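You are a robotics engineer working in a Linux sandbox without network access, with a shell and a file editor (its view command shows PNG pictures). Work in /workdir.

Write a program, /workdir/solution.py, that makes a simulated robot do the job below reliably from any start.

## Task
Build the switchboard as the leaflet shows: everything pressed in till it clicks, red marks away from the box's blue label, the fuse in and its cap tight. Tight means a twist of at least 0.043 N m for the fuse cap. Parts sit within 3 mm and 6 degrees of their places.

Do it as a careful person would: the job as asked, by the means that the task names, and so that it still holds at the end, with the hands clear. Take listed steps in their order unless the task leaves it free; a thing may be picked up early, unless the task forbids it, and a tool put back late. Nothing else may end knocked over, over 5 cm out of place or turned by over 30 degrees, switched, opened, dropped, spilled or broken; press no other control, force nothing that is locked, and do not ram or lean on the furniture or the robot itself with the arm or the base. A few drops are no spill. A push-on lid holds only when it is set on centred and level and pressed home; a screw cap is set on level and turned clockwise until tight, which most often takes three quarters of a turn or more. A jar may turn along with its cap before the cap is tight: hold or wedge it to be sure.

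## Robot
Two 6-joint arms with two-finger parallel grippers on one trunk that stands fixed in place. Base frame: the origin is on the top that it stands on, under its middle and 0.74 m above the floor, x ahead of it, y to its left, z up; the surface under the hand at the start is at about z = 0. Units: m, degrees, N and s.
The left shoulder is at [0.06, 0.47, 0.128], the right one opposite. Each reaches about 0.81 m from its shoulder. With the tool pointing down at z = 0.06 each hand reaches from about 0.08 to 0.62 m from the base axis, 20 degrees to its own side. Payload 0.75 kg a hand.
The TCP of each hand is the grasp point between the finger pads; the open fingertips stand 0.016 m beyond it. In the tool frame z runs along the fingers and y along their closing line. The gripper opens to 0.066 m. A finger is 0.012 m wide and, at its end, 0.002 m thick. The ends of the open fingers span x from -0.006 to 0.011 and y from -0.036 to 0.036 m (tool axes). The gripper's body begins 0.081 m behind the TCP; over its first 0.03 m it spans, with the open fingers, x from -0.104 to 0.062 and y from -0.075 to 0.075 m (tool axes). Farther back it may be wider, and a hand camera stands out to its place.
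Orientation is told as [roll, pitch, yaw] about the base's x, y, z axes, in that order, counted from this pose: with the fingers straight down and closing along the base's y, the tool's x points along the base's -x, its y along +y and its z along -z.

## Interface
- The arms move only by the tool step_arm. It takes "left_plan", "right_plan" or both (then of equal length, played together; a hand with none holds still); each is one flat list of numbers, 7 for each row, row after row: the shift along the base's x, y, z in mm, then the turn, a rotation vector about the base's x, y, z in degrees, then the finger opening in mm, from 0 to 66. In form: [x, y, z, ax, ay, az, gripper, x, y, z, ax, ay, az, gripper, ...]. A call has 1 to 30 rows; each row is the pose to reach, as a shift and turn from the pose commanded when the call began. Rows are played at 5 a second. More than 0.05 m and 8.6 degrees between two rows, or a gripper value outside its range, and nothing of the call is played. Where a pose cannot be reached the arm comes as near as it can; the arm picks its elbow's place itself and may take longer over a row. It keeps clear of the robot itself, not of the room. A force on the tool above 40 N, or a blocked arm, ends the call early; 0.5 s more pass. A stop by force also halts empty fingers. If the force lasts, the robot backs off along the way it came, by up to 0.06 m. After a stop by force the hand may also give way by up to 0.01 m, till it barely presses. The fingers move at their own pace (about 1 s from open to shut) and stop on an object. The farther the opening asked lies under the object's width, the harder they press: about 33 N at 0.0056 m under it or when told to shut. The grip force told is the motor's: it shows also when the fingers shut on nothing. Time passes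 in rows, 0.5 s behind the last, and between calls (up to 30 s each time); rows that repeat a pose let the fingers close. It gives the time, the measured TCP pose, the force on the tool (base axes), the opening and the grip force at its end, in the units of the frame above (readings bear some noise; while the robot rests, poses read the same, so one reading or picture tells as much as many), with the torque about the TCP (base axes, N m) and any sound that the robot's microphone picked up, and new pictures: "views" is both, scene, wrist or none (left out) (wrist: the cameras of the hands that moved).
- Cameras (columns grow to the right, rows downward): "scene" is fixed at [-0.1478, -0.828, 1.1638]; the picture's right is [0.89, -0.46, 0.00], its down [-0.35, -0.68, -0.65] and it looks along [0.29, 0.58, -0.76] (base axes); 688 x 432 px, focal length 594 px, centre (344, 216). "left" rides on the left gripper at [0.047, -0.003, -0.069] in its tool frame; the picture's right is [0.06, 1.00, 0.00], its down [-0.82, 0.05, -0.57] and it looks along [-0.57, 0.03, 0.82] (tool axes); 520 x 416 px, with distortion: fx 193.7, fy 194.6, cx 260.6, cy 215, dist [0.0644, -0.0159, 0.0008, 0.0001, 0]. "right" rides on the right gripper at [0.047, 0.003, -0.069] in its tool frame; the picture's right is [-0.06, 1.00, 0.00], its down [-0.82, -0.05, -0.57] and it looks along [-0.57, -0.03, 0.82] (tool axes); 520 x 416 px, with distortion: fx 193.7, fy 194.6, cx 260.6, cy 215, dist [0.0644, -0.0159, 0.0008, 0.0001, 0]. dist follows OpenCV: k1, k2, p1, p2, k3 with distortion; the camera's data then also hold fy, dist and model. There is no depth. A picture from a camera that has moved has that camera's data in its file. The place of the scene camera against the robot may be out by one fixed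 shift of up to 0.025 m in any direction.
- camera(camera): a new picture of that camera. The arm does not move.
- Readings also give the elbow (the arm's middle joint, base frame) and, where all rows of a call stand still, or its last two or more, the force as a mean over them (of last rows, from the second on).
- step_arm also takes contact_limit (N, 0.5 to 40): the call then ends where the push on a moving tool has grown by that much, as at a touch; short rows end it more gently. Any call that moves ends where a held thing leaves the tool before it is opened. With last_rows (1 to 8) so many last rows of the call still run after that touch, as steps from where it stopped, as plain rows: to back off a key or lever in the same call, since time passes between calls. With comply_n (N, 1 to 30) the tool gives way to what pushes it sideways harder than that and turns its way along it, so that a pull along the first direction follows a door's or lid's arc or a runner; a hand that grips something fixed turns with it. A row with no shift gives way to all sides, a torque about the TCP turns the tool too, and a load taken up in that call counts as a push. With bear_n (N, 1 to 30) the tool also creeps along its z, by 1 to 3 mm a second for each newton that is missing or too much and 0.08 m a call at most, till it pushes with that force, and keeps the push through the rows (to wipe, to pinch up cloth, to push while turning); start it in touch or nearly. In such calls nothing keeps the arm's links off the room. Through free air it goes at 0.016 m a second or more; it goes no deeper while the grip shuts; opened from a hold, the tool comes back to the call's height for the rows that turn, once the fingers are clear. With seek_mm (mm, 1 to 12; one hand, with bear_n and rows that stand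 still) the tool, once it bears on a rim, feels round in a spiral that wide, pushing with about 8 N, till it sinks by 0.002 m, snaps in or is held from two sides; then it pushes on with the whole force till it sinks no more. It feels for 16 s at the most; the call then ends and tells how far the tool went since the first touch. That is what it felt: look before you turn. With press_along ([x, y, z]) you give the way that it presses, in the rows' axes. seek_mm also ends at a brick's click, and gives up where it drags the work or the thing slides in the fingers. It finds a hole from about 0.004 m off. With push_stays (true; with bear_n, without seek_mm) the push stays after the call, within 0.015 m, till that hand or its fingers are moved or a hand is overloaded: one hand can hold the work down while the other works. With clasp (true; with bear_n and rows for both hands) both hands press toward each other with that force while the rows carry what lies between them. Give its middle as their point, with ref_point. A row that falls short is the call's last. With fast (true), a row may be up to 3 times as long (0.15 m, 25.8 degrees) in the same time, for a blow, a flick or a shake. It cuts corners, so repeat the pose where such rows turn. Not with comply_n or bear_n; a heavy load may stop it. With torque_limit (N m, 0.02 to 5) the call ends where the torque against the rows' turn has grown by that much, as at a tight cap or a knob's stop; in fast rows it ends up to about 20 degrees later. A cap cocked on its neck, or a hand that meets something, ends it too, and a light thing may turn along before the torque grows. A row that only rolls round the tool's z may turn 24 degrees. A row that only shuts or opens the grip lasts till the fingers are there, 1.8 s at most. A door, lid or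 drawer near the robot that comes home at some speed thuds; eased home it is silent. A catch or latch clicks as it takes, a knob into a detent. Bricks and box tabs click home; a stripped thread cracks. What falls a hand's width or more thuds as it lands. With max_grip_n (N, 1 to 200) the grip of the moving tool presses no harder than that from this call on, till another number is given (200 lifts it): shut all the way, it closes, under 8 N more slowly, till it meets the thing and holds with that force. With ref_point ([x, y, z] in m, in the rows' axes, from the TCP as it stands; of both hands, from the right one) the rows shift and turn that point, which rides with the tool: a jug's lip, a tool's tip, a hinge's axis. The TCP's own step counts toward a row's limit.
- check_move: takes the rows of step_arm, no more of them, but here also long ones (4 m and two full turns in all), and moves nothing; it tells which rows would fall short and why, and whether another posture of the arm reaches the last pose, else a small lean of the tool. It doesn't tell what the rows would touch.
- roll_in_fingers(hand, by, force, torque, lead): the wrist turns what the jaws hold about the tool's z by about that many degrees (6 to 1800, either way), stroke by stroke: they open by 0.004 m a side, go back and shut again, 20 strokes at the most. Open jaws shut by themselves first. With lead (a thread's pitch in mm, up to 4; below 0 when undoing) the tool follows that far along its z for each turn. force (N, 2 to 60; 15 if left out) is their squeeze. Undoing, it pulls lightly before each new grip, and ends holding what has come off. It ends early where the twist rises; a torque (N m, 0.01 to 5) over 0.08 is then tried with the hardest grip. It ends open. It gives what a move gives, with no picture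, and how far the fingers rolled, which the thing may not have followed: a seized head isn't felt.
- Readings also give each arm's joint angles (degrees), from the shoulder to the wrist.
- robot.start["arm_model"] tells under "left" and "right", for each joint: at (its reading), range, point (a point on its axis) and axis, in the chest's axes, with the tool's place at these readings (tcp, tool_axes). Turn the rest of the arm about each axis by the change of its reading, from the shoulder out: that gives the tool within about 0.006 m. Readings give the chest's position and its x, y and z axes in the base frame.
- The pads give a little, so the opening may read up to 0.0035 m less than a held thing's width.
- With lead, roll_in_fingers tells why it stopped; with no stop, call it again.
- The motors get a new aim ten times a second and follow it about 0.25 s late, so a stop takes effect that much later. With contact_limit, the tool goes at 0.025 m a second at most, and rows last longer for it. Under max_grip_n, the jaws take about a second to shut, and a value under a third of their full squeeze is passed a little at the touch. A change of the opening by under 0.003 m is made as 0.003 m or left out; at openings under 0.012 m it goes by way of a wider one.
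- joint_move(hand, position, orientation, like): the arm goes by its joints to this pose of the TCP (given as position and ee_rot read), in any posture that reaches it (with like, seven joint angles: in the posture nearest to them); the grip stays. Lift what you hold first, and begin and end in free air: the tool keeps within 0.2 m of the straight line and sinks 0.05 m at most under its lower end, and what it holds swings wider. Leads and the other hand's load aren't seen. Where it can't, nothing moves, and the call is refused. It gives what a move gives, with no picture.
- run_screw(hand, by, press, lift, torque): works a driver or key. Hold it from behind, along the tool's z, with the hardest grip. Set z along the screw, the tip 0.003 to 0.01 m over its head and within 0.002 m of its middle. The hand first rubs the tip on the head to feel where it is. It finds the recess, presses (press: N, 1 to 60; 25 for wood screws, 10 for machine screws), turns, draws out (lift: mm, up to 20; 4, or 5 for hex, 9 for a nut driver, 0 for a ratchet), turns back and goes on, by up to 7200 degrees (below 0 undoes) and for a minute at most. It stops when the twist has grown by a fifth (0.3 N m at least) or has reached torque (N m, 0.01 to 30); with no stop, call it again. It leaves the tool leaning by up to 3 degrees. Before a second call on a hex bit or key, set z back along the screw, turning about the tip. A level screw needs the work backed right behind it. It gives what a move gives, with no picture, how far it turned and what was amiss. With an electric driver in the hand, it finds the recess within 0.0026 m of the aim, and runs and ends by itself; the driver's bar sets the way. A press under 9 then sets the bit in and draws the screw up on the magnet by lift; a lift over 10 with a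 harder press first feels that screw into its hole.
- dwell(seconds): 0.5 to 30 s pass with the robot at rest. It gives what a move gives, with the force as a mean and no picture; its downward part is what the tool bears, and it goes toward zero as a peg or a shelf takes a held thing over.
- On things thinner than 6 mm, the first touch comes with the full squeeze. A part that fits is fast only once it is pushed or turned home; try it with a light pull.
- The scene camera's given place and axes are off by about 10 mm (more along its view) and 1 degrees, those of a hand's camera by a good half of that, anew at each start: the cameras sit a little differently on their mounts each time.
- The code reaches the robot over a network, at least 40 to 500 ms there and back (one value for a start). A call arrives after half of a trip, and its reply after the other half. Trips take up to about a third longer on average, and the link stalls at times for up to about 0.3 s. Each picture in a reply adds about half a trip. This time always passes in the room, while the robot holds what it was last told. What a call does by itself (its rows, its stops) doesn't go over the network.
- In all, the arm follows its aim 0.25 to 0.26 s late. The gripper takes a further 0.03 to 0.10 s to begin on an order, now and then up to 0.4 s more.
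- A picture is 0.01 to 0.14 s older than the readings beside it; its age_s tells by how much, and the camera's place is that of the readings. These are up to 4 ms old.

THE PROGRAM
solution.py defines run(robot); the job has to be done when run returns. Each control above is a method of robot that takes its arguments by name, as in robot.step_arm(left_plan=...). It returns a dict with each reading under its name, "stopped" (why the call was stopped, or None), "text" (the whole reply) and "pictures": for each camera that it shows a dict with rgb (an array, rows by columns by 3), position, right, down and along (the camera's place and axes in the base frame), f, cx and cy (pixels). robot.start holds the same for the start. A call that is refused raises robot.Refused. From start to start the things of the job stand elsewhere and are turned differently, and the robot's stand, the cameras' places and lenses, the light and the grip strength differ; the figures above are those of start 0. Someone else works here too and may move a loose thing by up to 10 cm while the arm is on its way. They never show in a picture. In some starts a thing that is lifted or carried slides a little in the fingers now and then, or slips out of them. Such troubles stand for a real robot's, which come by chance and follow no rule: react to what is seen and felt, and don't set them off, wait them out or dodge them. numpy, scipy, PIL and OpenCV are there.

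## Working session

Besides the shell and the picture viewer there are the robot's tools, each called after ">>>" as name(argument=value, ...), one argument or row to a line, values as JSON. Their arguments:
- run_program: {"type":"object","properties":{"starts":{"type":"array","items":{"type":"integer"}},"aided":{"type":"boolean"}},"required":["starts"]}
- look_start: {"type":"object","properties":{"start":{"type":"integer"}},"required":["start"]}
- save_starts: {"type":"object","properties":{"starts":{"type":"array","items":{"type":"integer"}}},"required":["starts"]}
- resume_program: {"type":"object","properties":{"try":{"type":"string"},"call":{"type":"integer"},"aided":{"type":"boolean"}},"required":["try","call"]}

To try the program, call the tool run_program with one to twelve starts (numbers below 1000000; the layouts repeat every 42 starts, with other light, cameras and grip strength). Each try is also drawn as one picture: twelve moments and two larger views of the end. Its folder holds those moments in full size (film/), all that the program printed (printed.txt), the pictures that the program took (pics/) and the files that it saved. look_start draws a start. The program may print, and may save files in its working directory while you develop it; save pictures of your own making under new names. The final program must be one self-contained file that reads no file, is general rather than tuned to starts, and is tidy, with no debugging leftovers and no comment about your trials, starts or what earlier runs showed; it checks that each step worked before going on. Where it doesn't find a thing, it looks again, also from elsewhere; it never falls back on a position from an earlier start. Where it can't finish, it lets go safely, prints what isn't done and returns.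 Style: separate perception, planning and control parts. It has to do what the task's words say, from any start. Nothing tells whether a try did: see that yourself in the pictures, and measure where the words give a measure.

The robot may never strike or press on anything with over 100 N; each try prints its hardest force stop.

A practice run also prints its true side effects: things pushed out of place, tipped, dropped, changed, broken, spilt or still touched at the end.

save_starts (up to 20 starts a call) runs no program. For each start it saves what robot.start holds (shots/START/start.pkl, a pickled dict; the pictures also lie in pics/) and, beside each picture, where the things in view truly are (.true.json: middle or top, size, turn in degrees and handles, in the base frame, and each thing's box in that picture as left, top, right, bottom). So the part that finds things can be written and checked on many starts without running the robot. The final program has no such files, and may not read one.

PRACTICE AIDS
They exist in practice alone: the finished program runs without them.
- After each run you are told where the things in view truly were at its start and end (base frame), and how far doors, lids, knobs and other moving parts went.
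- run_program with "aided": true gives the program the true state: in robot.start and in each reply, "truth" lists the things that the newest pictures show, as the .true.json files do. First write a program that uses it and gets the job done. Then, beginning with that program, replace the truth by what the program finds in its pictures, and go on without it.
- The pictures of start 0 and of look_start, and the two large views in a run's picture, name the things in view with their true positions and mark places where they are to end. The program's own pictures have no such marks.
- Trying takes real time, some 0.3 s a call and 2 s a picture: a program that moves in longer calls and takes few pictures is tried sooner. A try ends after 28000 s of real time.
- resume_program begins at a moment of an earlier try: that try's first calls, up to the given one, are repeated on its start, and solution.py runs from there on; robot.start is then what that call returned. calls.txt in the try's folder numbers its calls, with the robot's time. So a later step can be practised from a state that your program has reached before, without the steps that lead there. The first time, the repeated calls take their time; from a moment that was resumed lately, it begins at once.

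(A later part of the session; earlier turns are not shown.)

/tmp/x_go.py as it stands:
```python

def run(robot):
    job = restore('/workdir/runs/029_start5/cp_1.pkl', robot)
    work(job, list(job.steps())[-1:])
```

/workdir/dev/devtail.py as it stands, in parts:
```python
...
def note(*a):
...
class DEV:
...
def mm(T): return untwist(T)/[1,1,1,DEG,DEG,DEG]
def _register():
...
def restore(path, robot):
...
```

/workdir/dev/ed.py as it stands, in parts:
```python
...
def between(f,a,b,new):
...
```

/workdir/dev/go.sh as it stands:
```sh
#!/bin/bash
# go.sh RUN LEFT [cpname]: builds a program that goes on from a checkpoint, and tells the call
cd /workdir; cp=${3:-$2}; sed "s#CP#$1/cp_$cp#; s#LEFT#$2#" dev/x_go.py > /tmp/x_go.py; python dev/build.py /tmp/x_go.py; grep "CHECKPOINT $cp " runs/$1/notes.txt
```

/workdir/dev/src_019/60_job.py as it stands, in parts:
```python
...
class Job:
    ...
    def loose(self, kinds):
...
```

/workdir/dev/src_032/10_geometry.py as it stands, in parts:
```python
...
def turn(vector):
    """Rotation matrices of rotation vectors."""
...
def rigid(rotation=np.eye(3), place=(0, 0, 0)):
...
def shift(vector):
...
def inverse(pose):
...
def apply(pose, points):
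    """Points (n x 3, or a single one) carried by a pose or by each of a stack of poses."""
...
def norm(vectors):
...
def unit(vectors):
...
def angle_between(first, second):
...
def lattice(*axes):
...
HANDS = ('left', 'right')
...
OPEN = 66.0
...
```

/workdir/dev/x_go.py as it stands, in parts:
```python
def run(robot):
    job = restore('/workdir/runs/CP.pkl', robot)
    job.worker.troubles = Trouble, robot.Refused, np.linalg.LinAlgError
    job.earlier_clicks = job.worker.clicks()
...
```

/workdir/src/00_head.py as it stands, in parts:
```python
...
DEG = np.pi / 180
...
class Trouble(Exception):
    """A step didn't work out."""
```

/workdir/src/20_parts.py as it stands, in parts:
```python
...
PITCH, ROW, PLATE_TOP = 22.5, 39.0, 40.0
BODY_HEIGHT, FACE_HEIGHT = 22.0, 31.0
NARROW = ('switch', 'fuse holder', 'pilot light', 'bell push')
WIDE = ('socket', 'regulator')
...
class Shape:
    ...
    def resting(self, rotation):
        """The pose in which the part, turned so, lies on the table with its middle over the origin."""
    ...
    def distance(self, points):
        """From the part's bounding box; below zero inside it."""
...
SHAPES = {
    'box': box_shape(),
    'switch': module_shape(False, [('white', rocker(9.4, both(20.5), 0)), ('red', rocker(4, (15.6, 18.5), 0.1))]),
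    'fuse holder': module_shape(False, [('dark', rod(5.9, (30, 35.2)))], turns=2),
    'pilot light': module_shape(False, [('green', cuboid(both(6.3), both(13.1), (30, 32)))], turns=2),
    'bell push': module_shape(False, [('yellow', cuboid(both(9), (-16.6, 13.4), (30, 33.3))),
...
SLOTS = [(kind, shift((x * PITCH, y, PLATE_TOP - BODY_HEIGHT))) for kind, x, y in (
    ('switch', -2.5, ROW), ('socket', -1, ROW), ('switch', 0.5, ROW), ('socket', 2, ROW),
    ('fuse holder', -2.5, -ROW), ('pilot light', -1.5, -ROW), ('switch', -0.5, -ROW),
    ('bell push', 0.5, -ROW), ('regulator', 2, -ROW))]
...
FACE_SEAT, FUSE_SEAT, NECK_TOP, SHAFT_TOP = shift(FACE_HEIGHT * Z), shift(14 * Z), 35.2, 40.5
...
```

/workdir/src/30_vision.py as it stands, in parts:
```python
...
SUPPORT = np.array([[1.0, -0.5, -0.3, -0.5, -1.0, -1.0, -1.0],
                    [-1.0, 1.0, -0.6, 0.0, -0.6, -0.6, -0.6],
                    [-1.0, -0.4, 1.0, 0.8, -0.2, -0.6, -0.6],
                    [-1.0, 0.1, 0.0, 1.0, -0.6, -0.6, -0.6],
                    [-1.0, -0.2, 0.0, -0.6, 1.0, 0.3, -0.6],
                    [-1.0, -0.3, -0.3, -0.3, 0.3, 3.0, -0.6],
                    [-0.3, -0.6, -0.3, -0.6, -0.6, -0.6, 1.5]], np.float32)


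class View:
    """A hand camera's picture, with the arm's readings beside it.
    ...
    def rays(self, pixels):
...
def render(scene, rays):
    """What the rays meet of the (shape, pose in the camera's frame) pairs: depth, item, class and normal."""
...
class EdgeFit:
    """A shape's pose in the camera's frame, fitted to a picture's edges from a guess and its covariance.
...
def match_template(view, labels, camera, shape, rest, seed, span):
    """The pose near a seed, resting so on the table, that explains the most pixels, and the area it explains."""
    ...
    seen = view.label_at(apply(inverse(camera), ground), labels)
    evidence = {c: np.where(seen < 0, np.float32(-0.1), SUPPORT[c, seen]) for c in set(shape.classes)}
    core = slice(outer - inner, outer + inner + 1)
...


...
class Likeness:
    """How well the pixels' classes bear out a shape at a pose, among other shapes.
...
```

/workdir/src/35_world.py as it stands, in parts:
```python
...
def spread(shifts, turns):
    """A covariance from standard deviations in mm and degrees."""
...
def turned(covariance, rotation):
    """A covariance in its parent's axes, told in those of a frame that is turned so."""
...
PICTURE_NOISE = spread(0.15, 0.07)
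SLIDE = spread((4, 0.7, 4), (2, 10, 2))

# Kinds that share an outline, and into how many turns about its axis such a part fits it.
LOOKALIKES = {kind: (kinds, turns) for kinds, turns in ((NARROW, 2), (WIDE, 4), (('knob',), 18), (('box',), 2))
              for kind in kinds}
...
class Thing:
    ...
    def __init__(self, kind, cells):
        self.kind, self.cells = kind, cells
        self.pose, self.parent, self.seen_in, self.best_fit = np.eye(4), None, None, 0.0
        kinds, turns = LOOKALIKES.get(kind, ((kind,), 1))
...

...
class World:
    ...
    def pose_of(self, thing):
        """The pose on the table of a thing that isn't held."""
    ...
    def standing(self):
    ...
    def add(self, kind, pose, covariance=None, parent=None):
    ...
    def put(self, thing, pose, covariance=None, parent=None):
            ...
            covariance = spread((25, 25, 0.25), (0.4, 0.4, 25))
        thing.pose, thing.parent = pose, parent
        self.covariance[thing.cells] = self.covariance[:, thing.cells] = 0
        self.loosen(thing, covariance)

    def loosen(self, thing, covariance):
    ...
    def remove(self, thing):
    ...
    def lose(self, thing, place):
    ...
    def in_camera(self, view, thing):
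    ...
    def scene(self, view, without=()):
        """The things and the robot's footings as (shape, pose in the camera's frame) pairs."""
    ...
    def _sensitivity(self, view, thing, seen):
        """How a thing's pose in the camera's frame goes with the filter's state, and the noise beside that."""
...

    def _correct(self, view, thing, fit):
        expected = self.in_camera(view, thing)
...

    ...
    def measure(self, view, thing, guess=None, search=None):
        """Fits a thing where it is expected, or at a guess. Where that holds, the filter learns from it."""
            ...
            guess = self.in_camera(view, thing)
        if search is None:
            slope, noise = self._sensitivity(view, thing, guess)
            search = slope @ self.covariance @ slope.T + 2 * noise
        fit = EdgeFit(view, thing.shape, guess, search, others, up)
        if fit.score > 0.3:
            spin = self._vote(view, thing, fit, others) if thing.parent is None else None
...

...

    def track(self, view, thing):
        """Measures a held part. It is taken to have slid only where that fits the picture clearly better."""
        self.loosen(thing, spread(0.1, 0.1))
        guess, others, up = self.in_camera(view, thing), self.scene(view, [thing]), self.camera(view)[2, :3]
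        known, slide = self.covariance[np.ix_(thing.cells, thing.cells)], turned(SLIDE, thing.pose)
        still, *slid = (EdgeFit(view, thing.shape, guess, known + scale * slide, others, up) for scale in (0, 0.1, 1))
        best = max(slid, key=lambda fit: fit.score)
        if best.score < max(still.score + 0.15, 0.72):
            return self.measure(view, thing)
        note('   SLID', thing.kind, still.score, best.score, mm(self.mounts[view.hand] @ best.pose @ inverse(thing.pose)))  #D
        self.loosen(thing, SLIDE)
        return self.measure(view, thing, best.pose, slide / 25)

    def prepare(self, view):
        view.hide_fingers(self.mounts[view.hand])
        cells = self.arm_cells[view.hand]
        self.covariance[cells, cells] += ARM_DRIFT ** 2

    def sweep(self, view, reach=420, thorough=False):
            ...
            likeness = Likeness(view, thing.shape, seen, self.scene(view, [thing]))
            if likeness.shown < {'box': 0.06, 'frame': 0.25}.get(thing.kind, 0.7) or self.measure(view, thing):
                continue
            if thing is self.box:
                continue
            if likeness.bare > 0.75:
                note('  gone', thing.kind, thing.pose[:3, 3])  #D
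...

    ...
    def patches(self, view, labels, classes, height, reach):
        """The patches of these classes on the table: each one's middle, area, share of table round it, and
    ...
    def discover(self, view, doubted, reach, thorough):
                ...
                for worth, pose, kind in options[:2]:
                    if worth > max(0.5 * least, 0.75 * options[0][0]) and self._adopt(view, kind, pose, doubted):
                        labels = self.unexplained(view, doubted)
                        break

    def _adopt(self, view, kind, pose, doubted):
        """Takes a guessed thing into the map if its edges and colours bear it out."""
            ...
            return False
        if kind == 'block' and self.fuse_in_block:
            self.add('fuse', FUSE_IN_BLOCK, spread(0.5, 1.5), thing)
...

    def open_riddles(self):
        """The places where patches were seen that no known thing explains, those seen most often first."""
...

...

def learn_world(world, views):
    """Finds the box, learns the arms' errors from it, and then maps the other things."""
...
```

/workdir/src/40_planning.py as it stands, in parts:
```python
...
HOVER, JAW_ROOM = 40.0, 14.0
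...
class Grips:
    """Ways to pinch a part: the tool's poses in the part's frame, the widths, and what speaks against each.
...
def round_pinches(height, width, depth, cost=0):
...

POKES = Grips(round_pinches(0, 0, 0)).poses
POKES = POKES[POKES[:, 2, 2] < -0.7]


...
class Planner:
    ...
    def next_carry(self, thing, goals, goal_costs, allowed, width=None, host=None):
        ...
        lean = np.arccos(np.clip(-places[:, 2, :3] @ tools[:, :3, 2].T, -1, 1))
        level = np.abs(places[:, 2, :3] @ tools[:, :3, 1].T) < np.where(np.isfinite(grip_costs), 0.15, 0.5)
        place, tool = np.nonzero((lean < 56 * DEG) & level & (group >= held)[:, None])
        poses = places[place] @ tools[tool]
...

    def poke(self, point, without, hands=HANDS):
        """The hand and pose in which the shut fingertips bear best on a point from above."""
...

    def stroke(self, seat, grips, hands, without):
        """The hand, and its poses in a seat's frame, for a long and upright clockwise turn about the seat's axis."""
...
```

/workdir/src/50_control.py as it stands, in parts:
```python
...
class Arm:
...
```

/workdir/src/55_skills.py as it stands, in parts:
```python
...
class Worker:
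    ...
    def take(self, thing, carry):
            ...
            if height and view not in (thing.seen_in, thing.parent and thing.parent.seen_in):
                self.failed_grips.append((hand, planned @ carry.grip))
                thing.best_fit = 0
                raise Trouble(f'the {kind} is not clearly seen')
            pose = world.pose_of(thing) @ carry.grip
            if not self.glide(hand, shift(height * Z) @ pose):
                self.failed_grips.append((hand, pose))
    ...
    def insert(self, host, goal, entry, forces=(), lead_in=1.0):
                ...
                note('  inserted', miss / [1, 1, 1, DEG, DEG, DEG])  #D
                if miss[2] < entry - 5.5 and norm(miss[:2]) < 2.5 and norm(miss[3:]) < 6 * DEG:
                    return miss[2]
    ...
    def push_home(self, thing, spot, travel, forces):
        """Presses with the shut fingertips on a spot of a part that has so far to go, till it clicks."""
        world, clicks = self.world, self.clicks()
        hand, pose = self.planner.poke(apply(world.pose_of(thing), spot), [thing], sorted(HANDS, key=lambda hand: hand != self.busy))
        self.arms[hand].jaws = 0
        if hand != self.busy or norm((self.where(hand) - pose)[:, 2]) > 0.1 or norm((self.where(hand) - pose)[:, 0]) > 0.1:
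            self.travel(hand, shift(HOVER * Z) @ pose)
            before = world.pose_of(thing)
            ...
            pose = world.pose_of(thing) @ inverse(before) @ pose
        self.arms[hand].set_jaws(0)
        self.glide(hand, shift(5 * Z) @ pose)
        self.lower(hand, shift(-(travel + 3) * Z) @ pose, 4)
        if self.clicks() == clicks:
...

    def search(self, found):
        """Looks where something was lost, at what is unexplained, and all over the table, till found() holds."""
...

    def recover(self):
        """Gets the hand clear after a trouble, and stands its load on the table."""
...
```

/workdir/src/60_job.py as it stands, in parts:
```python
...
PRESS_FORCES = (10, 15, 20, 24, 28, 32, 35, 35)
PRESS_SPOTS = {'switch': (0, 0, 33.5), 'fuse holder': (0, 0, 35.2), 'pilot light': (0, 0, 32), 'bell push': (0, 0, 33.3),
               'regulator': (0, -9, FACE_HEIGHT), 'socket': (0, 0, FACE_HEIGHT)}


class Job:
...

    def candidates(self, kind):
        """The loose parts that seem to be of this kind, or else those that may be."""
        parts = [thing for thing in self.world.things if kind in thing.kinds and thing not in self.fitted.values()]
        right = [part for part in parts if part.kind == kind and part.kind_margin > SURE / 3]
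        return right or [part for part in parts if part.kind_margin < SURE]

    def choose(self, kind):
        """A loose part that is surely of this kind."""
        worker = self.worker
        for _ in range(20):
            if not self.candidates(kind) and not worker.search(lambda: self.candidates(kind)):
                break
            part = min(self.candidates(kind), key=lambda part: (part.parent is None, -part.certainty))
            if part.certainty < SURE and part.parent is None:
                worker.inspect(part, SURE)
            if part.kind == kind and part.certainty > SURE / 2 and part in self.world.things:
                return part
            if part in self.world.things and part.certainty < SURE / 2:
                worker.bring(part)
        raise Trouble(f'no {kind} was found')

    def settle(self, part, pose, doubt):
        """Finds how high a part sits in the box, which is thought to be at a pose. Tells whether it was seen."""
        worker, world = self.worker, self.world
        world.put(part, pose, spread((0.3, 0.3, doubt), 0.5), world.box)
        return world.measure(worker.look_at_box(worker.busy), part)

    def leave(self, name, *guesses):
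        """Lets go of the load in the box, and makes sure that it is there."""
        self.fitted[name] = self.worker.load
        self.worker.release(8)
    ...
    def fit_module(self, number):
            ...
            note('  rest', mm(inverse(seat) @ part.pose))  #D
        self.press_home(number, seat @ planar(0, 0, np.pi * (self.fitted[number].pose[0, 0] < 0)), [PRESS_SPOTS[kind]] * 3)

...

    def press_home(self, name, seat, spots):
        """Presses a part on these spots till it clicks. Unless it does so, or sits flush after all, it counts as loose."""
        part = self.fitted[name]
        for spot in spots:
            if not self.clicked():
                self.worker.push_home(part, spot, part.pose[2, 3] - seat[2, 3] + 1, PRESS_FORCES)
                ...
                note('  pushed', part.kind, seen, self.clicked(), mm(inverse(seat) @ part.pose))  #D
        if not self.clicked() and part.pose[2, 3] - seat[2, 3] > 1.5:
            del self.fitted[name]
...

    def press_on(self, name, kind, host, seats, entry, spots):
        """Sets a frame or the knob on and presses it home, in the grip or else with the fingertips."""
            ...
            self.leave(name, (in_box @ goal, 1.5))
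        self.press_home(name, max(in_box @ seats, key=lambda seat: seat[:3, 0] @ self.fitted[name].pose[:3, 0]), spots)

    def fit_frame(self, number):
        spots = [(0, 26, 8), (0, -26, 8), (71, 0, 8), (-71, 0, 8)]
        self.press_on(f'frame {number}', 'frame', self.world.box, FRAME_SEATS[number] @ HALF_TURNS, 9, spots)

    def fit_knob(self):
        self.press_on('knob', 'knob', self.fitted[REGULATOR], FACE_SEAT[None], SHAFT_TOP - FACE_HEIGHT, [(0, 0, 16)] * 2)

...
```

```bash
cd /workdir; cp -r src dev/src_034; dev/e <<'E'
# ---- frames are pressed on both rims
sub(L,"""POKES = Grips(round_pinches(0, 0, 0)).poses
POKES = POKES[POKES[:, 2, 2] < -0.7]
""","""# Parts are pressed with the shut fingertips, a frame with a fingertip on each long rim.
TIP_POKES, RIM_POKES = Grips(round_pinches(0, 0, 0)), Grips([((0, 0, 0), Y, 51, 0, 0)])
""")
between(L,"    def poke(self","    def stroke(self",'''    def poke(self, thing, spot, hands):
        """The hand, pose and opening with which the fingertips bear best on a spot of a part in the box."""
        pokes = RIM_POKES if thing.kind == 'frame' else TIP_POKES
        poses, opening = self.world.pose_of(thing) @ shift(spot) @ pokes.poses[pokes.poses[:, 2, 2] < -0.7], pokes.widths[0]
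        contents = [other for other in self.world.things if other.parent is self.world.box]
        cost = (angle_between(poses[:, :3, 2], -Z) / (12 * DEG)) ** 2 + self.room_cost(poses, opening - JAW_ROOM, contents)
        costs = np.array([cost + self.posture_cost(hand, shift(HOVER * Z) @ poses) + 2 * (hand != hands[0]) for hand in hands])
        side, best = np.unravel_index(costs.argmin(), costs.shape)
        if np.isinf(costs.min()):
            raise Trouble(f'the {thing.kind} is out of reach for pressing')
        return hands[side], poses[best], opening

''')
sub(S,'''        """Presses with the shut fingertips on a spot of a part that has so far to go, till it clicks."""
        world, clicks = self.world, self.clicks()
        hand, pose = self.planner.poke(apply(world.pose_of(thing), spot), [thing], sorted(HANDS, key=lambda hand: hand != self.busy))
        self.arms[hand].jaws = 0
        if hand != self.busy or norm((self.where(hand) - pose)[:, 2]) > 0.1 or norm((self.where(hand) - pose)[:, 0]) > 0.1:
''','''        """Presses with the fingertips on a spot of a part that has so far to go, till it clicks."""
        world, clicks = self.world, self.clicks()
        hand, pose, opening = self.planner.poke(thing, spot, sorted(HANDS, key=lambda hand: hand != self.busy))
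        self.arms[hand].jaws = opening
        if hand != self.busy or norm((self.where(hand) - pose)[:, 2]) > 0.1 or norm((self.where(hand) - pose)[:, 0]) > 0.1:
''')
sub(S,"""        self.arms[hand].set_jaws(0)
        self.glide(hand, shift(5 * Z) @ pose)
""","""        self.arms[hand].set_jaws(opening)
        self.glide(hand, shift(5 * Z) @ pose)
        self.hover(hand, shift(5 * Z) @ pose, 1)
""")
sub(S,"""if miss[2] < entry - 5.5 and norm(miss[:2]) < 2.5 and norm(miss[3:]) < 6 * DEG:""",
"""if norm(miss[:2]) < 2.5 and miss[2] < entry - (5.5 if norm(miss[3:]) < 6 * DEG else 17):""")
sub(J,"""PRESS_SPOTS = {'switch': (0, 0, 33.5), 'fuse holder': (0, 0, 35.2), 'pilot light': (0, 0, 32), 'bell push': (0, 0, 33.3),
               'regulator': (0, -9, FACE_HEIGHT), 'socket': (0, 0, FACE_HEIGHT)}
""","""PRESS_SPOTS = {'switch': [(0, 0, 33.5)], 'fuse holder': [(0, 0, NECK_TOP)], 'pilot light': [(0, 0, 32)],
               'bell push': [(0, 0, 33.3)], 'regulator': [(0, -9, FACE_HEIGHT)], 'socket': [(0, 0, FACE_HEIGHT)],
               'frame': [(x, 0, 8) for x in (0, 30, -30)], 'knob': [(0, 0, 16)]}
KIT = [kind for kind, _ in SLOTS] + ['frame', 'frame', 'knob', 'fuse', 'fuse cap']
""")
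sub(J,", [PRESS_SPOTS[kind]] * 3)",")")
sub(J,'''    def press_home(self, name, seat, spots):
        """Presses a part on these spots till it clicks. Unless it does so, or sits flush after all, it counts as loose."""
        part = self.fitted[name]
        for spot in spots:
''','''    def press_home(self, name, seat):
        """Presses a part till it clicks. Unless it does so, or sits flush after all, it counts as loose."""
        part = self.fitted[name]
        for spot in (3 * PRESS_SPOTS[part.kind])[:3]:
''')
sub(J,"part.pose[2, 3] - seat[2, 3] > 1.5:","part.pose[2, 3] - seat[2, 3] > 0.8:")
sub(J,"host, seats, entry, spots):","host, seats, entry):")
sub(J,"self.fitted[name].pose[:3, 0]), spots)","self.fitted[name].pose[:3, 0]))")
sub(J,"""        spots = [(0, 26, 8), (0, -26, 8), (71, 0, 8), (-71, 0, 8)]
""","")
sub(J,"HALF_TURNS, 9, spots)","HALF_TURNS, 9)")
sub(J,"SHAFT_TOP - FACE_HEIGHT, [(0, 0, 16)] * 2)","SHAFT_TOP - FACE_HEIGHT)")

# ---- fallen parts
sub(V,'''                    [-0.3, -0.6, -0.3, -0.6, -0.6, -0.6, 1.5]], np.float32)
''','''                    [-0.3, -0.6, -0.3, -0.6, -0.6, -0.6, 1.5]], np.float32)
# The same in front of known things, for the columns 7 * expected + seen: only what those don't explain counts.
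EVIDENCE = np.hstack([SUPPORT] + [np.maximum(SUPPORT - np.maximum(row, 0), -1) for row in SUPPORT[1:]])
''')
sub(V,"np.float32(-0.1), SUPPORT[c, seen])","np.float32(-0.1), EVIDENCE[c, seen])")
sub(W,"""SLIDE = spread((4, 0.7, 4), (2, 10, 2))
""","""SLIDE, TUMBLE = spread((4, 0.7, 4), (2, 10, 2)), spread((3, 3, 5), (10, 10, 6))
""")
sub(W,"self.pose, self.parent, self.seen_in, self.best_fit = np.eye(4), None, None, 0.0",
      "self.pose, self.parent, self.seen_in, self.best_fit, self.fallen = np.eye(4), None, None, 0.0, False")
sub(W,"        thing.pose, thing.parent = pose, parent\n","        thing.pose, thing.parent, thing.fallen = pose, parent, False\n")
sub(W,'''        if search is None:
            slope, noise = self._sensitivity(view, thing, guess)
            search = slope @ self.covariance @ slope.T + 2 * noise
        fit = EdgeFit(view, thing.shape, guess, search, others, up)
''','''        fit = EdgeFit(view, thing.shape, guess, self.doubt(view, thing) if search is None else search, others, up)
''')
sub(W,'''    def _correct(self, view, thing, fit):''','''    def doubt(self, view, thing):
        """The covariance of a thing's pose in the camera's frame."""
        slope, noise = self._sensitivity(view, thing, self.in_camera(view, thing))
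        return slope @ self.covariance @ slope.T + 2 * noise

    def _correct(self, view, thing, fit):''')
between(W,"    def track(self","    def prepare(self",'''    def track(self, view, thing):
        """Measures a held part, which may have slid, or a fallen one, which may lie tilted.

        It is taken to do so only where that fits the picture clearly better.
        """
        self.loosen(thing, spread(0.1, 0.1))
        guess, others, up = self.in_camera(view, thing), self.scene(view, [thing]), self.camera(view)[2, :3]
        play, known = TUMBLE if thing.fallen else SLIDE, self.doubt(view, thing)
        still, *moved = (EdgeFit(view, thing.shape, guess, known + scale * turned(play, thing.pose), others, up)
                         for scale in (0, 0.1, 1))
        best = max(moved, key=lambda fit: fit.score)
        if best.score < 0.72 or best.score < still.score + 0.08 + 0.4 * (1 - best.score):
            return self.measure(view, thing)
        note('   SLID', thing.kind, thing.fallen, still.score, best.score, mm(inverse(guess) @ best.pose))  #D
        self.loosen(thing, play)
        return self.measure(view, thing, best.pose, turned(play, thing.pose) / 25)

''')
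sub(W,'''            if likeness.shown < {'box': 0.06, 'frame': 0.25}.get(thing.kind, 0.7) or self.measure(view, thing):
                continue
            if thing is self.box:
                continue
''','''            if likeness.shown < {'box': 0.06, 'frame': 0.25}.get(thing.kind, 0.7):
                continue
            if (self.track if thing.fallen else self.measure)(view, thing) or thing is self.box:
                continue
''')
sub(W,'''self._adopt(view, kind, pose, doubted):
''','''self._adopt(view, kind, pose, doubted, thorough):
''')
sub(W,"    def _adopt(self, view, kind, pose, doubted):","    def _adopt(self, view, kind, pose, doubted, fallen):")
sub(W,'''        if kind == 'block' and self.fuse_in_block:''','''        thing.fallen = fallen and kind != 'block'
        if kind == 'block' and self.fuse_in_block:''')
sub(W,'''    def open_riddles(self):''','''    def against_scene(self, view):
        """For each pixel, 7 times the class that the map expects plus the class seen; -1 on the fingers."""
        rows, columns = (np.arange(0, count, 2) + 0.5 for count in view.labels.shape)
        expected = render(self.scene(view), view.rays(lattice(rows, columns)[:, ::-1]))[2].reshape(len(rows), -1)
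        expected = np.kron(expected, np.ones((2, 2), int))[:view.size[1], :view.size[0]]
        return np.where(view.hidden, -1, 7 * expected + view.labels)

    def guess_fallen(self, view, kind, allowed):
        """Fits of a part, lying anyhow on the table or the box, to what the map doesn't explain in a picture."""
        shape, camera, labels, others = SHAPES[kind], self.camera(view), self.against_scene(view), self.scene(view)
        telling, seeds = np.flatnonzero(EVIDENCE[shape.classes[:2]].max(0) > 0.9), []
        for floor in (0, PLATE_TOP + 5):
            for seed, area, _, _ in self.patches(view, labels, telling, floor + 10, 380):
                outside = self.box.shape.distance(apply(inverse(self.box.pose), seed * (1, 1, 0) + 20 * Z))
                if 0.15 < area / shape.radius ** 2 < 5 and (outside < 15 if floor else outside > -15 and allowed(seed)):
                    seeds.append((area, floor, seed))
        for _, floor, seed in sorted(seeds, key=lambda seed: -seed[0])[:2]:
            lowered = shift(-floor * Z) @ camera
            options = [match_template(view, labels, lowered, shape, rest, seed, 0.7 * shape.radius) for rest in tumbles(kind)]
            for _, pose in sorted(options, key=lambda option: -option[0])[:6]:
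                fit = EdgeFit(view, shape, inverse(lowered) @ pose, turned(TUMBLE, pose), others, camera[2, :3])
                if fit.score > 0.55 and Likeness(view, shape, fit.pose, others).inside > 0.6:
                    yield fit

    def find_fallen(self, views, kind, allowed):
        """Takes a part into the map that lies anyhow, where one picture suggests it and others bear it out."""
        shape, best = SHAPES[kind], (1.45, None)
        for view in views:
            for fit in self.guess_fallen(view, kind, allowed):
                trial = copy.copy(self)
                trial.errors, trial.covariance = dict(self.errors), self.covariance.copy()
                trial.things = []
                note('  fallen?', kind, fit.score)  #D

    def open_riddles(self):''')
E
```

```text
(no output)
```

```bash
cd /workdir; dev/e <<'E'
between(W,"    def find_fallen(self","    def open_riddles(self",'''    def find_fallen(self, views, kind, allowed):
        """Takes a part into the map that lies anyhow, where one picture suggests it and others bear it out."""
        fallen_case(self, views, kind)  #D
        shape, guesses = SHAPES[kind], []
        for view in views:
            for fit in self.guess_fallen(view, kind, allowed):
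                pose, worth = self.camera(view) @ fit.pose, 0
                doubt = np.linalg.inv(fit.information + np.linalg.inv(TUMBLE)) * 4 + spread(1, 1)
                for other in views:
                    camera, others = self.camera(other), self.scene(other)
                    check = EdgeFit(other, shape, inverse(camera) @ pose, doubt, others, camera[2, :3])
                    likeness = Likeness(other, shape, check.pose, others)
                    worth += likeness.shown * max(check.score + likeness.inside - 1, 0)
                note('  fallen?', kind, fit.score, worth, mm(pose))  #D
                guesses.append((worth, view, fit.pose))
        for worth, view, pose in sorted(guesses, key=lambda guess: -guess[0])[:3]:
            thing = self.add(kind, self.camera(view) @ pose, TUMBLE)
            if (worth > 0.8 and self.measure(view, thing, pose, spread(1, 2))
                    and sum(self.measure(other, thing) for other in views if other is not view)):
                thing.fallen = True
                note('  FALLEN', thing.kind, worth, mm(thing.pose), apply(thing.pose, thing.shape.middle))  #D
                return True
            self.remove(thing)
        return False

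''')
sub(W,'''def learn_world(world, views):''','''def tumbles(kind):
    """Ways of lying that come near to every tilt a part may have, but for those that look alike."""
    shape, ups = SHAPES[kind], lattice(*[np.arange(-2, 3)] * 3)
    ups = ups[(np.abs(ups).max(1) == 2) & (ups[:, 1] + 0.1 * ups[:, 0] >= 0)]
    if kind == 'frame':
        ups = ups[ups[:, 2] == 2]
    elif kind not in NARROW + WIDE:
        ups = ups[ups[:, 1] == 0]
    axes = unit(np.cross(ups, Z) + 1e-6 * Y)
    return [shape.resting(rotation) for rotation in turn(axes * angle_between(ups, Z)[:, None])]


def learn_world(world, views):''')
between(S,"    def search(self","    def recover(self",'''    def search(self, kind, found):
        """Looks where something was lost, on the box, at what is unexplained, and all over the table, till found() holds."""
        world = self.world
        note('  SEARCH', kind, world.last_loss, np.round(world.open_riddles()[:8]).tolist())  #D

        def search_round(place, count, distances):
            tried, views = [], []
            while len(views) < count and not found():
                views.append(self.look_at(place, tried, distances=distances, thorough=True))
            return found() or world.find_fallen([view for view in views if view], kind, self.planner.in_the_open) and found()

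        if world.last_loss is not None and search_round(world.last_loss, 3, (240, 290)):
            return True
        if search_round(apply(world.box.pose, PLATE_TOP * Z), 3, (200, 240)):
            return True
        for azimuth, count in ((8, 1), (-8, 3)):
            for place in [place for place in world.open_riddles() if self.planner.in_the_open(place)][:8]:
                if search_round(place, count, (150, 200, 260)):
                    return True
            for thing in world.standing():
                if thing.parent is None and thing.best_fit < 0.85:
                    world.remove(thing)
            for hand in HANDS:
                self.arms[hand].jaws = OPEN
                for pose in survey_poses(hand, azimuth):
                    self.travel(hand, pose)
                    self.look(hand, 400, True)
                    if found():
                        return True
        return False

''')
sub(S,"""                self.failed_grips.append((hand, planned @ carry.grip))
                thing.best_fit = 0
""","""                self.failed_grips.append((hand, planned @ carry.grip))
                if not thing.best_fit:
                    world.lose(thing, planned[:3, 3])
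                thing.best_fit = 0
""")
sub(L,"""np.where(np.isfinite(grip_costs), 0.15, 0.5)
""","""np.where(np.isfinite(grip_costs) & (group > 0)[:, None], 0.15, 0.6)
""")
between(J,"    def candidates(self","    def settle(self",'''    def candidates(self, kind):
        """The loose parts that lie on the box and may be of this kind, or else that seem to be, or else that may be."""
        parts = [thing for thing in self.world.things if kind in thing.kinds and thing not in self.fitted.values()
                 and (thing.kind == kind or thing.kind_margin < SURE)]
        in_the_way = [part for part in parts if part.fallen and apply(part.pose, part.shape.middle)[2] > 30]
        return in_the_way or [part for part in parts if part.kind == kind and part.kind_margin > SURE / 3] or parts

    def all_known(self, kind):
        """Whether the map holds as many parts with this kind's outline as the kit has."""
        kinds = LOOKALIKES.get(kind, [(kind,)])[0]
        return sum(thing.kind in kinds for thing in self.world.things) >= sum(other in kinds for other in KIT)

    def choose(self, kind):
        """A loose part that is surely of this kind."""
        worker = self.worker
        if not self.all_known(kind):
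            worker.search(kind, lambda: self.all_known(kind))
        for _ in range(20):
            if not self.candidates(kind) and not worker.search(kind, lambda: self.candidates(kind)):
                break
            part = min(self.candidates(kind), key=lambda part: (part.parent is None, -part.certainty))
            if part.certainty < SURE and part.parent is None:
                worker.inspect(part, SURE)
            if part.kind == kind and part.certainty > SURE / 2 and part in self.world.things:
                return part
            if part in self.world.things and (part.certainty < SURE / 2 or part.fallen):
                worker.bring(part)
        raise Trouble(f'no {kind} was found')

''')
E
cat >> dev/devtail.py <<'E'
def fallen_case(world, views, kind):
    _register()
    class P(pickle.Pickler):
        def persistent_id(s, o): return 'view' if isinstance(o, View) and not any(o is v for v in views) else None
    with open(f'fallen_{DEV.n}.pkl', 'wb') as f: P(f).dump((DEV.truth, (world, views, kind)))
E
cat > dev/x_drop.py <<'E'

_bring = Worker.bring
_rng = np.random.default_rng(SEED)
_dropped = set()
def bring(self, thing, host=None, *a):
    goal = _bring(self, thing, host, *a)
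    if host is not None and STEP[0] not in _dropped:
        _dropped.add(STEP[0]); hand = self.busy; arm = self.arms[hand]
        now = self.where(hand) @ thing.pose; mid = apply(now, thing.shape.middle)
        spot = apply(self.world.box.pose, np.r_[_rng.uniform(-65, 65, 2), _rng.uniform(85, 110)])
        tilt = turn(_rng.normal(size=3) * (12, 12, 20) * DEG * (0.4 if thing.kind == 'frame' else 1))
        self.travel(hand, shift(spot) @ rigid(tilt) @ shift(-mid) @ self.where(hand))
        note('DROP', thing.kind, spot)
        arm.set_jaws(OPEN); arm.play([arm.command] * 4); self.rise(hand, 30); arm.set_jaws(0)
        self.check_load(hand)
    return goal
Worker.bring = bring
STEP = [0]
_persist = Job.persist
def persist(self, step):
    STEP[0] += 1
    return _persist(self, step)
Job.persist = persist
def run(robot):
    job = restore('/workdir/runs/CP.pkl', robot)
    job.worker.troubles = Trouble, robot.Refused, np.linalg.LinAlgError
    for t in job.world.things: t.fallen = False
    job.work(list(job.steps())[-LEFT:])
E
cat > dev/drop.sh <<'E'
#!/bin/bash
cd /workdir; sed "s#CP#$1/cp_$2#; s#LEFT#$2#; s#SEED#$3#" dev/x_drop.py > /tmp/x_go.py; python dev/build.py /tmp/x_go.py; grep "CHECKPOINT $2 " runs/$1/notes.txt
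E
chmod +x dev/drop.sh; dev/go.sh 034_start166 5; sed -i 's/^    job.work/    for t in job.world.things: t.fallen = getattr(t, "fallen", False)\n    job.work/' dev/x_go.py;  dev/go.sh 034_start166 5; grep -n "^827\|^88[0-9] " runs/034_start166/calls.txt | head; wc -l runs/034_start166/calls.txt; head -3 runs/034_start166/calls.txt | cut -c1-200
```

```text
2492 lines
[827 p173] CHECKPOINT 5 call 827
2494 lines
[827 p173] CHECKPOINT 5 call 827
827:827 1597.8 s step_arm
880:880 1706.4 s step_arm
881:881 1707.5 s step_arm
882:882 1710.0 s step_arm
883:883 1712.3 s step_arm
884:884 1713.9 s step_arm
885:885 1715.5 s step_arm
886:886 1717.2 s step_arm
887:887 1718.9 s step_arm
888:888 1720.6 s step_arm
969 runs/034_start166/calls.txt
1 1.8 s step_arm
2 2.8 s step_arm
3 4.8 s step_arm
```

>>> resume_program(
  try="034_start166",
  call=827,
)

```text
start 166: the program ran to its end; ended at 2251 s after 349 calls; force stops 0; side effects: none; picture: runs/035_start166/film.png
truly, at the start (base frame, m): switchboard box middle [0.266, 0.144, 0.02], turned -89.0 degrees; switch module middle [0.226, 0.282, 0.011], turned 164.0 degrees; socket module middle [0.174, 0.004, 0.016], turned -162.0 degrees; switch module middle [0.1, 0.243, 0.011], turned -81.0 degrees; socket module middle [0.115, -0.246, 0.016], turned -92.0 degrees; fuse holder module middle [0.099, -0.097, 0.011], turned -26.0 degrees; pilot light module middle [0.123, 0.169, 0.01], turned -161.0 degrees; bell push module middle [0.4, 0.04, 0.01], turned 10.0 degrees; fan regulator module middle [0.191, -0.222, 0.021], turned -172.0 degrees; regulator knob middle [0.321, -0.32, 0.008], turned 42.0 degrees; fuse cap middle [0.135, 0.067, 0.009], turned -67.0 degrees; cover frame middle [0.45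, 0.35, 0.004], turned -95.0 degrees; cover frame middle [0.34, -0.225, 0.004], turned -2.0 degrees; switchboard leaflet middle [0.565, 0.011, 0.133], turned -90.0 degrees; fuse block middle [0.204, -0.31, 0.008], turned -65.0 degrees
truly, at the end (base frame, m): switchboard box middle [0.264, 0.15, 0.02], turned -91.0 degrees; switch module middle [0.302, 0.137, 0.036], turned -91.0 degrees; socket module middle [0.302, 0.104, 0.034], turned -91.0 degrees; switch module middle [0.304, 0.205, 0.035], turned -91.0 degrees; socket module middle [0.303, 0.171, 0.034], turned -91.0 degrees; fuse holder module middle [0.226, 0.207, 0.036], turned -91.0 degrees; pilot light module middle [0.225, 0.184, 0.034], turned -91.0 degrees; switch module middle [0.225, 0.162, 0.036], turned -91.0 degrees; bell push module middle [0.225, 0.139, 0.035], turned -92.0 degrees; fan regulator module middle [0.224, 0.105, 0.039], turned -91.0 degrees; regulator knob middle [0.224, 0.105, 0.058], turned -89.0 degrees; fuse cap middle [0.226, 0.207, 0.058], turned -83.0 degrees; cover frame middle [0.225, 0.15, 0.044], turned 89.0 degrees; cover frame middle [0.303, 0.149, 0.044], turned 89.0 degrees; lamp oil bowl middle [0.28, 0.565, 0.012], turned -90.0 degrees; wide lamp collar middle [0.16, 0.57, 0.006], turned -90.0 degrees
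```

```bash
cd /workdir; grep -v "route\|check " runs/035_start166/notes.txt | cut -c1-170 | head -75; dev/drop.sh 034_start164 14 1
```

```text
[827 p0]   plan frame 11.42 [('r', 0, 15, 0.1), ('r', 1, 15, 1.8)] 2 2
[829 p1]   take frame 16 True [-0.07  0.09  0.06  0.01  0.02 -0.04]
[831 p2]   take frame 0 True [-0.11  0.1   0.1  -0.    0.03 -0.06]
[833 p2]   grip [ 1.14  0.27 -0.28] opening 57.50 58.60
[835 p3]   held [ 1.17 -0.12 -0.07 -0.25 -0.04  0.49]
[835 p3]   plan frame 2.01 [('r', 1, 15, 2.0)] 1 1
[840 p5]   align [ 0.08  1.36  1.33  0.38 -0.2   0.36] [ 0.99 -0.06  1.5  -0.04 -0.31 -0.02] True
[849 p5]    borne 0.70 [0.7 0.6 9.1]
[850 p5]   insert [0. 0. 0.] [ 0.27 -0.53  0.79  0.09 -0.08  0.26]
[851 p6]   inserted [ 0.42 -0.29  0.96  0.13 -0.23  0.29]
[852 p6]    bear 10 [ 1.4  1.9 12.3] [0.63 0.26 0.43]
[853 p6]    bear 15 [-1.5 -3.1 14.5] [0.53 0.16 0.33]
[854 p6]    bear 20 [-1.6 -1.8 17.1] [0.52 0.05 0.32]
[855 p6]    bear 24 [ 2.6  5.5 23.9] [ 0.52 -0.05  0.22]
[856 p6]    bear 28 [ 1.6  3.1 25.9] [ 0.33 -0.24 -0.18]
[857 p6]    bear 32 [-0.9 -0.7 27. ] [ 0.33 -0.24 -0.38]
[858 p6]    bear 35 [-0.2 -1.1 27.8] [ 0.23 -0.24 -1.39]
[859 p6]    bear 35 [-0.3  0.3 28.9] [ 0.23 -0.24 -1.39]
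[872 p8]    borne 5.26 [0.3 0.1 6.4]
[874 p8]    bear 10 [ 0.2 -0.5 10.7] [-0.46 -0.32 -0.55]
[875 p8]    bear 15 [ 2.  -2.6 16.2] [-0.56 -0.22 -0.65]
[876 p8]    bear 20 [ 0.6 -1.6 21. ] [-0.55 -0.22 -0.84]
[877 p8]     heard heard: snap
[877 p8]    bear 24 [-1.7  2.  23.3] [-0.25 -0.01 -1.74]
[881 p9]   pushed frame True True [-0.05 -0.03  0.71  0.03  0.03  0.16]
[881 p9]   SEATED frame 0 frame True [-0.05 -0.03  0.71  0.03  0.03  0.16]
[881 p9] CHECKPOINT 4 call 881
[881 p9]   plan frame 7.00 [('l', 0, 0, 0.0), ('l', 1, 0, 0.0)] 2 2
[883 p10]   take frame 16 True [-0.1  -0.02  0.01 -0.01 -0.   -0.02]
[885 p11]   take frame 0 True [-0.14 -0.    0.02 -0.01 -0.03 -0.02]
[887 p11]   grip [-0.66  0.07  0.08] opening 57.50 58.60
[889 p12]   held [-0.82  0.1   0.4   0.12 -0.09 -0.06]
[889 p12]   plan frame 0.00 [('l', 1, 0, 0.0)] 1 1
[894 p14]   align [-1.13 -0.18  0.09 -0.11  0.4   0.  ] [0.4  0.46 0.19 0.02 0.02 0.05] True
[901 p14]    borne 1.21 [0.1 0.8 8.7]
[903 p14]    bear 8 [ 1.1 -1.6 15.6] [-0.09 -0.45  1.11]
[904 p14]    bear 10 [ 0.7 -1.4 15.1] [-0.19 -0.55  1.11]
[905 p14]   insert [0. 0. 0.] [ 0.38 -0.27  1.31  0.05 -0.08  0.05]
[906 p15]   inserted [ 0.46 -0.26  1.41  0.02 -0.07  0.07]
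[907 p15]    bear 10 [ 1.2 -1.  11.9] [-0.26 -0.43  1.21]
[908 p15]    bear 15 [ 0.8 -1.8 18.4] [-0.26 -0.43  1.11]
[909 p15]    bear 20 [ 0.6 -0.1 21.6] [-0.26 -0.43  1.02]
[910 p15]     heard heard: snap
[910 p15]    bear 24 [ 0.7 -0.9 23.9] [ 0.15 -0.12 -0.08]
[914 p16]   SEATED frame 1 frame True [-0.14 -0.01  0.32 -0.02  0.03  0.09]
[914 p16] CHECKPOINT 3 call 914
[914 p16]   plan knob 7.47 [('r', 0, 14, 0.1), ('r', 1, 15, 1.3)] 2 2
[919 p17]   take knob 16 True [-0.05 -0.07 -0.02  0.11 -0.05 -0.62]
[921 p18]   take knob 0 True [-0.04  0.01  0.01  0.15 -0.1  -1.11]
[923 p18]   grip [-0.11 -0.04  0.51] opening 23.00 24.80
[925 p19]   held [ 0.98 -0.56  2.14 -1.42 -0.06  5.46]
[925 p19]   plan knob 1.38 [('r', 1, 15, 1.4)] 1 1
[929 p21]   align [-0.1   0.73  2.16 -0.3   0.71  0.06] [-0.3   0.1   0.14  0.01  0.22 -0.01] True
[938 p21]    borne 0.42 [ 0.6 -0.5  9.2]
[939 p21]   insert [0. 0. 0.] [-0.51  0.13  0.43 -0.01  0.06 -0.18]
[940 p22]    SLID knob False 0.87 0.99 [-0.03 -0.02 -1.93 -0.89  2.21  0.31]
[940 p22]   inserted [-0.57  0.11 -2.04 -1.18  2.47  0.74]
[941 p22]    bear 10 [-2.6 -6.1 14.9] [ 0.32  0.29 -2.34]
[942 p22]     heard heard: snap
[942 p22]    bear 15 [ 1.9  2.4 18.9] [ 0.11 -0.11 -3.15]
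[946 p23]   SEATED knob knob True [ 0.07 -0.   -2.11 -0.    0.11  0.06]
[946 p23] CHECKPOINT 2 call 946
[947 p23]   plan fuse 15.23 [('r', 0, 37, 0.7), ('r', 1, 37, 8.5)] 2 2
[951 p24]   take fuse 16 True [-0.02  0.07 -0.03 -0.29 -0.27  0.  ]
[953 p25]   take fuse 0 True [-0.03  0.1  -0.04 -0.44 -0.3   0.  ]
[955 p25]   grip [-1.46  0.38  0.01] opening 4.70 6
[957 p26]    measure fuse False score 0.49 len 21 in 0.39 shown 0.59 d [-0.08  0.81 -0.07 -0.94 -0.18  0.01]
[957 p26]   held [-1.46  0.    0.01  0.    0.    0.  ]
[957 p26]   plan fuse 8.60 [('r', 1, 37, 8.6)] 1 1
[962 p28]   align [-0.53 -2.3   3.66 -0.13 -0.2   0.08] [-0.06  0.01  0.11  0.27 -0.03  0.08] True
[973 p28]   insert [0. 0. 0.] [-0.3   0.7   0.98  0.1   0.1  -0.11]
[974 p29]   inserted [-0.1   0.58  0.57  0.09  0.11 -0.09]
[977 p30]    measure fuse False score 0.46 len 36 in 0.66 shown 0.71 d [ 0.05 -0.07  0.19  0.14  0.24  0.01]
[984 p32]   SEATED fuse [ 0.02 -0.02 -0.03  0.03  0.04  0.  ]
[984 p32] CHECKPOINT 1 call 984
2513 lines
[85 p32] CHECKPOINT 14 call 85
```

>>> resume_program(
  try="034_start164",
  call=85,
  aided=true,
)

```text
start 164: the program ran to its end; ended at 2732 s after 793 calls; force stops 0; side effects: none; picture: runs/036_start164/film.png
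truly, at the start (base frame, m): switchboard box middle [0.44, -0.001, 0.02], turned -111.0 degrees; cartridge fuse middle [0.418, -0.351, 0.021], turned -100.0 degrees; switch module middle [0.275, 0.23, 0.011], turned -86.0 degrees; socket module middle [0.566, -0.295, 0.016], turned -130.0 degrees; switch module middle [0.269, -0.002, 0.011], turned -59.0 degrees; socket module middle [0.156, 0.086, 0.016], turned 8.0 degrees; fuse holder module middle [0.103, 0.194, 0.011], turned 13.0 degrees; pilot light module middle [0.284, 0.14, 0.01], turned -89.0 degrees; switch module middle [0.277, 0.314, 0.011], turned -124.0 degrees; bell push module middle [0.487, 0.161, 0.01], turned -44.0 degrees; fan regulator module middle [0.291, -0.099, 0.021], turned 20.0 degrees; regulator knob middle [0.347, 0.161, 0.008], turned -128.0 degrees; fuse cap middle [0.278, -0.344, 0.009], turned -47.0 degrees; cover frame middle [0.446, 0.286, 0.004], turned -28.0 degrees; cover frame middle [0.406, -0.264, 0.004], turned 3.0 degrees; fuse block middle [0.418, -0.351, 0.008], turned -100.0 degrees
truly, at the end (base frame, m): switchboard box middle [0.442, -0.002, 0.02], turned -111.0 degrees; switch module middle [0.499, 0.036, 0.035], turned -111.0 degrees; socket module middle [0.487, 0.005, 0.034], turned -111.0 degrees; switch module middle [0.463, -0.06, 0.045], turned 69.0 degrees; socket module middle [0.156, 0.086, 0.016], turned 8.0 degrees; fuse holder module middle [0.103, 0.194, 0.011], turned 13.0 degrees; pilot light module middle [0.284, 0.14, 0.01], turned -89.0 degrees; switch module middle [0.327, 0.349, 0.011], turned -118.0 degrees; bell push module middle [0.487, 0.161, 0.01], turned -44.0 degrees; fan regulator module middle [0.291, -0.099, 0.021], turned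 20.0 degrees; regulator knob middle [0.347, 0.161, 0.008], turned -128.0 degrees; fuse cap middle [0.278, -0.344, 0.009], turned -47.0 degrees; cover frame middle [0.446, 0.286, 0.004], turned -28.0 degrees; cover frame middle [0.406, -0.264, 0.004], turned 3.0 degrees; wide lamp collar middle [0.26, 0.52, 0.006], turned -90.0 degrees; long lamp stem middle [0.26, 0.6, 0.04], turned -90.0 degrees
Stopped: no way was found to move the switch. Not done: module 3 (switch), module 4 (socket), module 5 (fuse holder), module 6 (pilot light), module 7 (switch), module 8 (bell push), module 9 (regulator), cover frame 1, cover frame 2, knob, fuse, fuse cap
```

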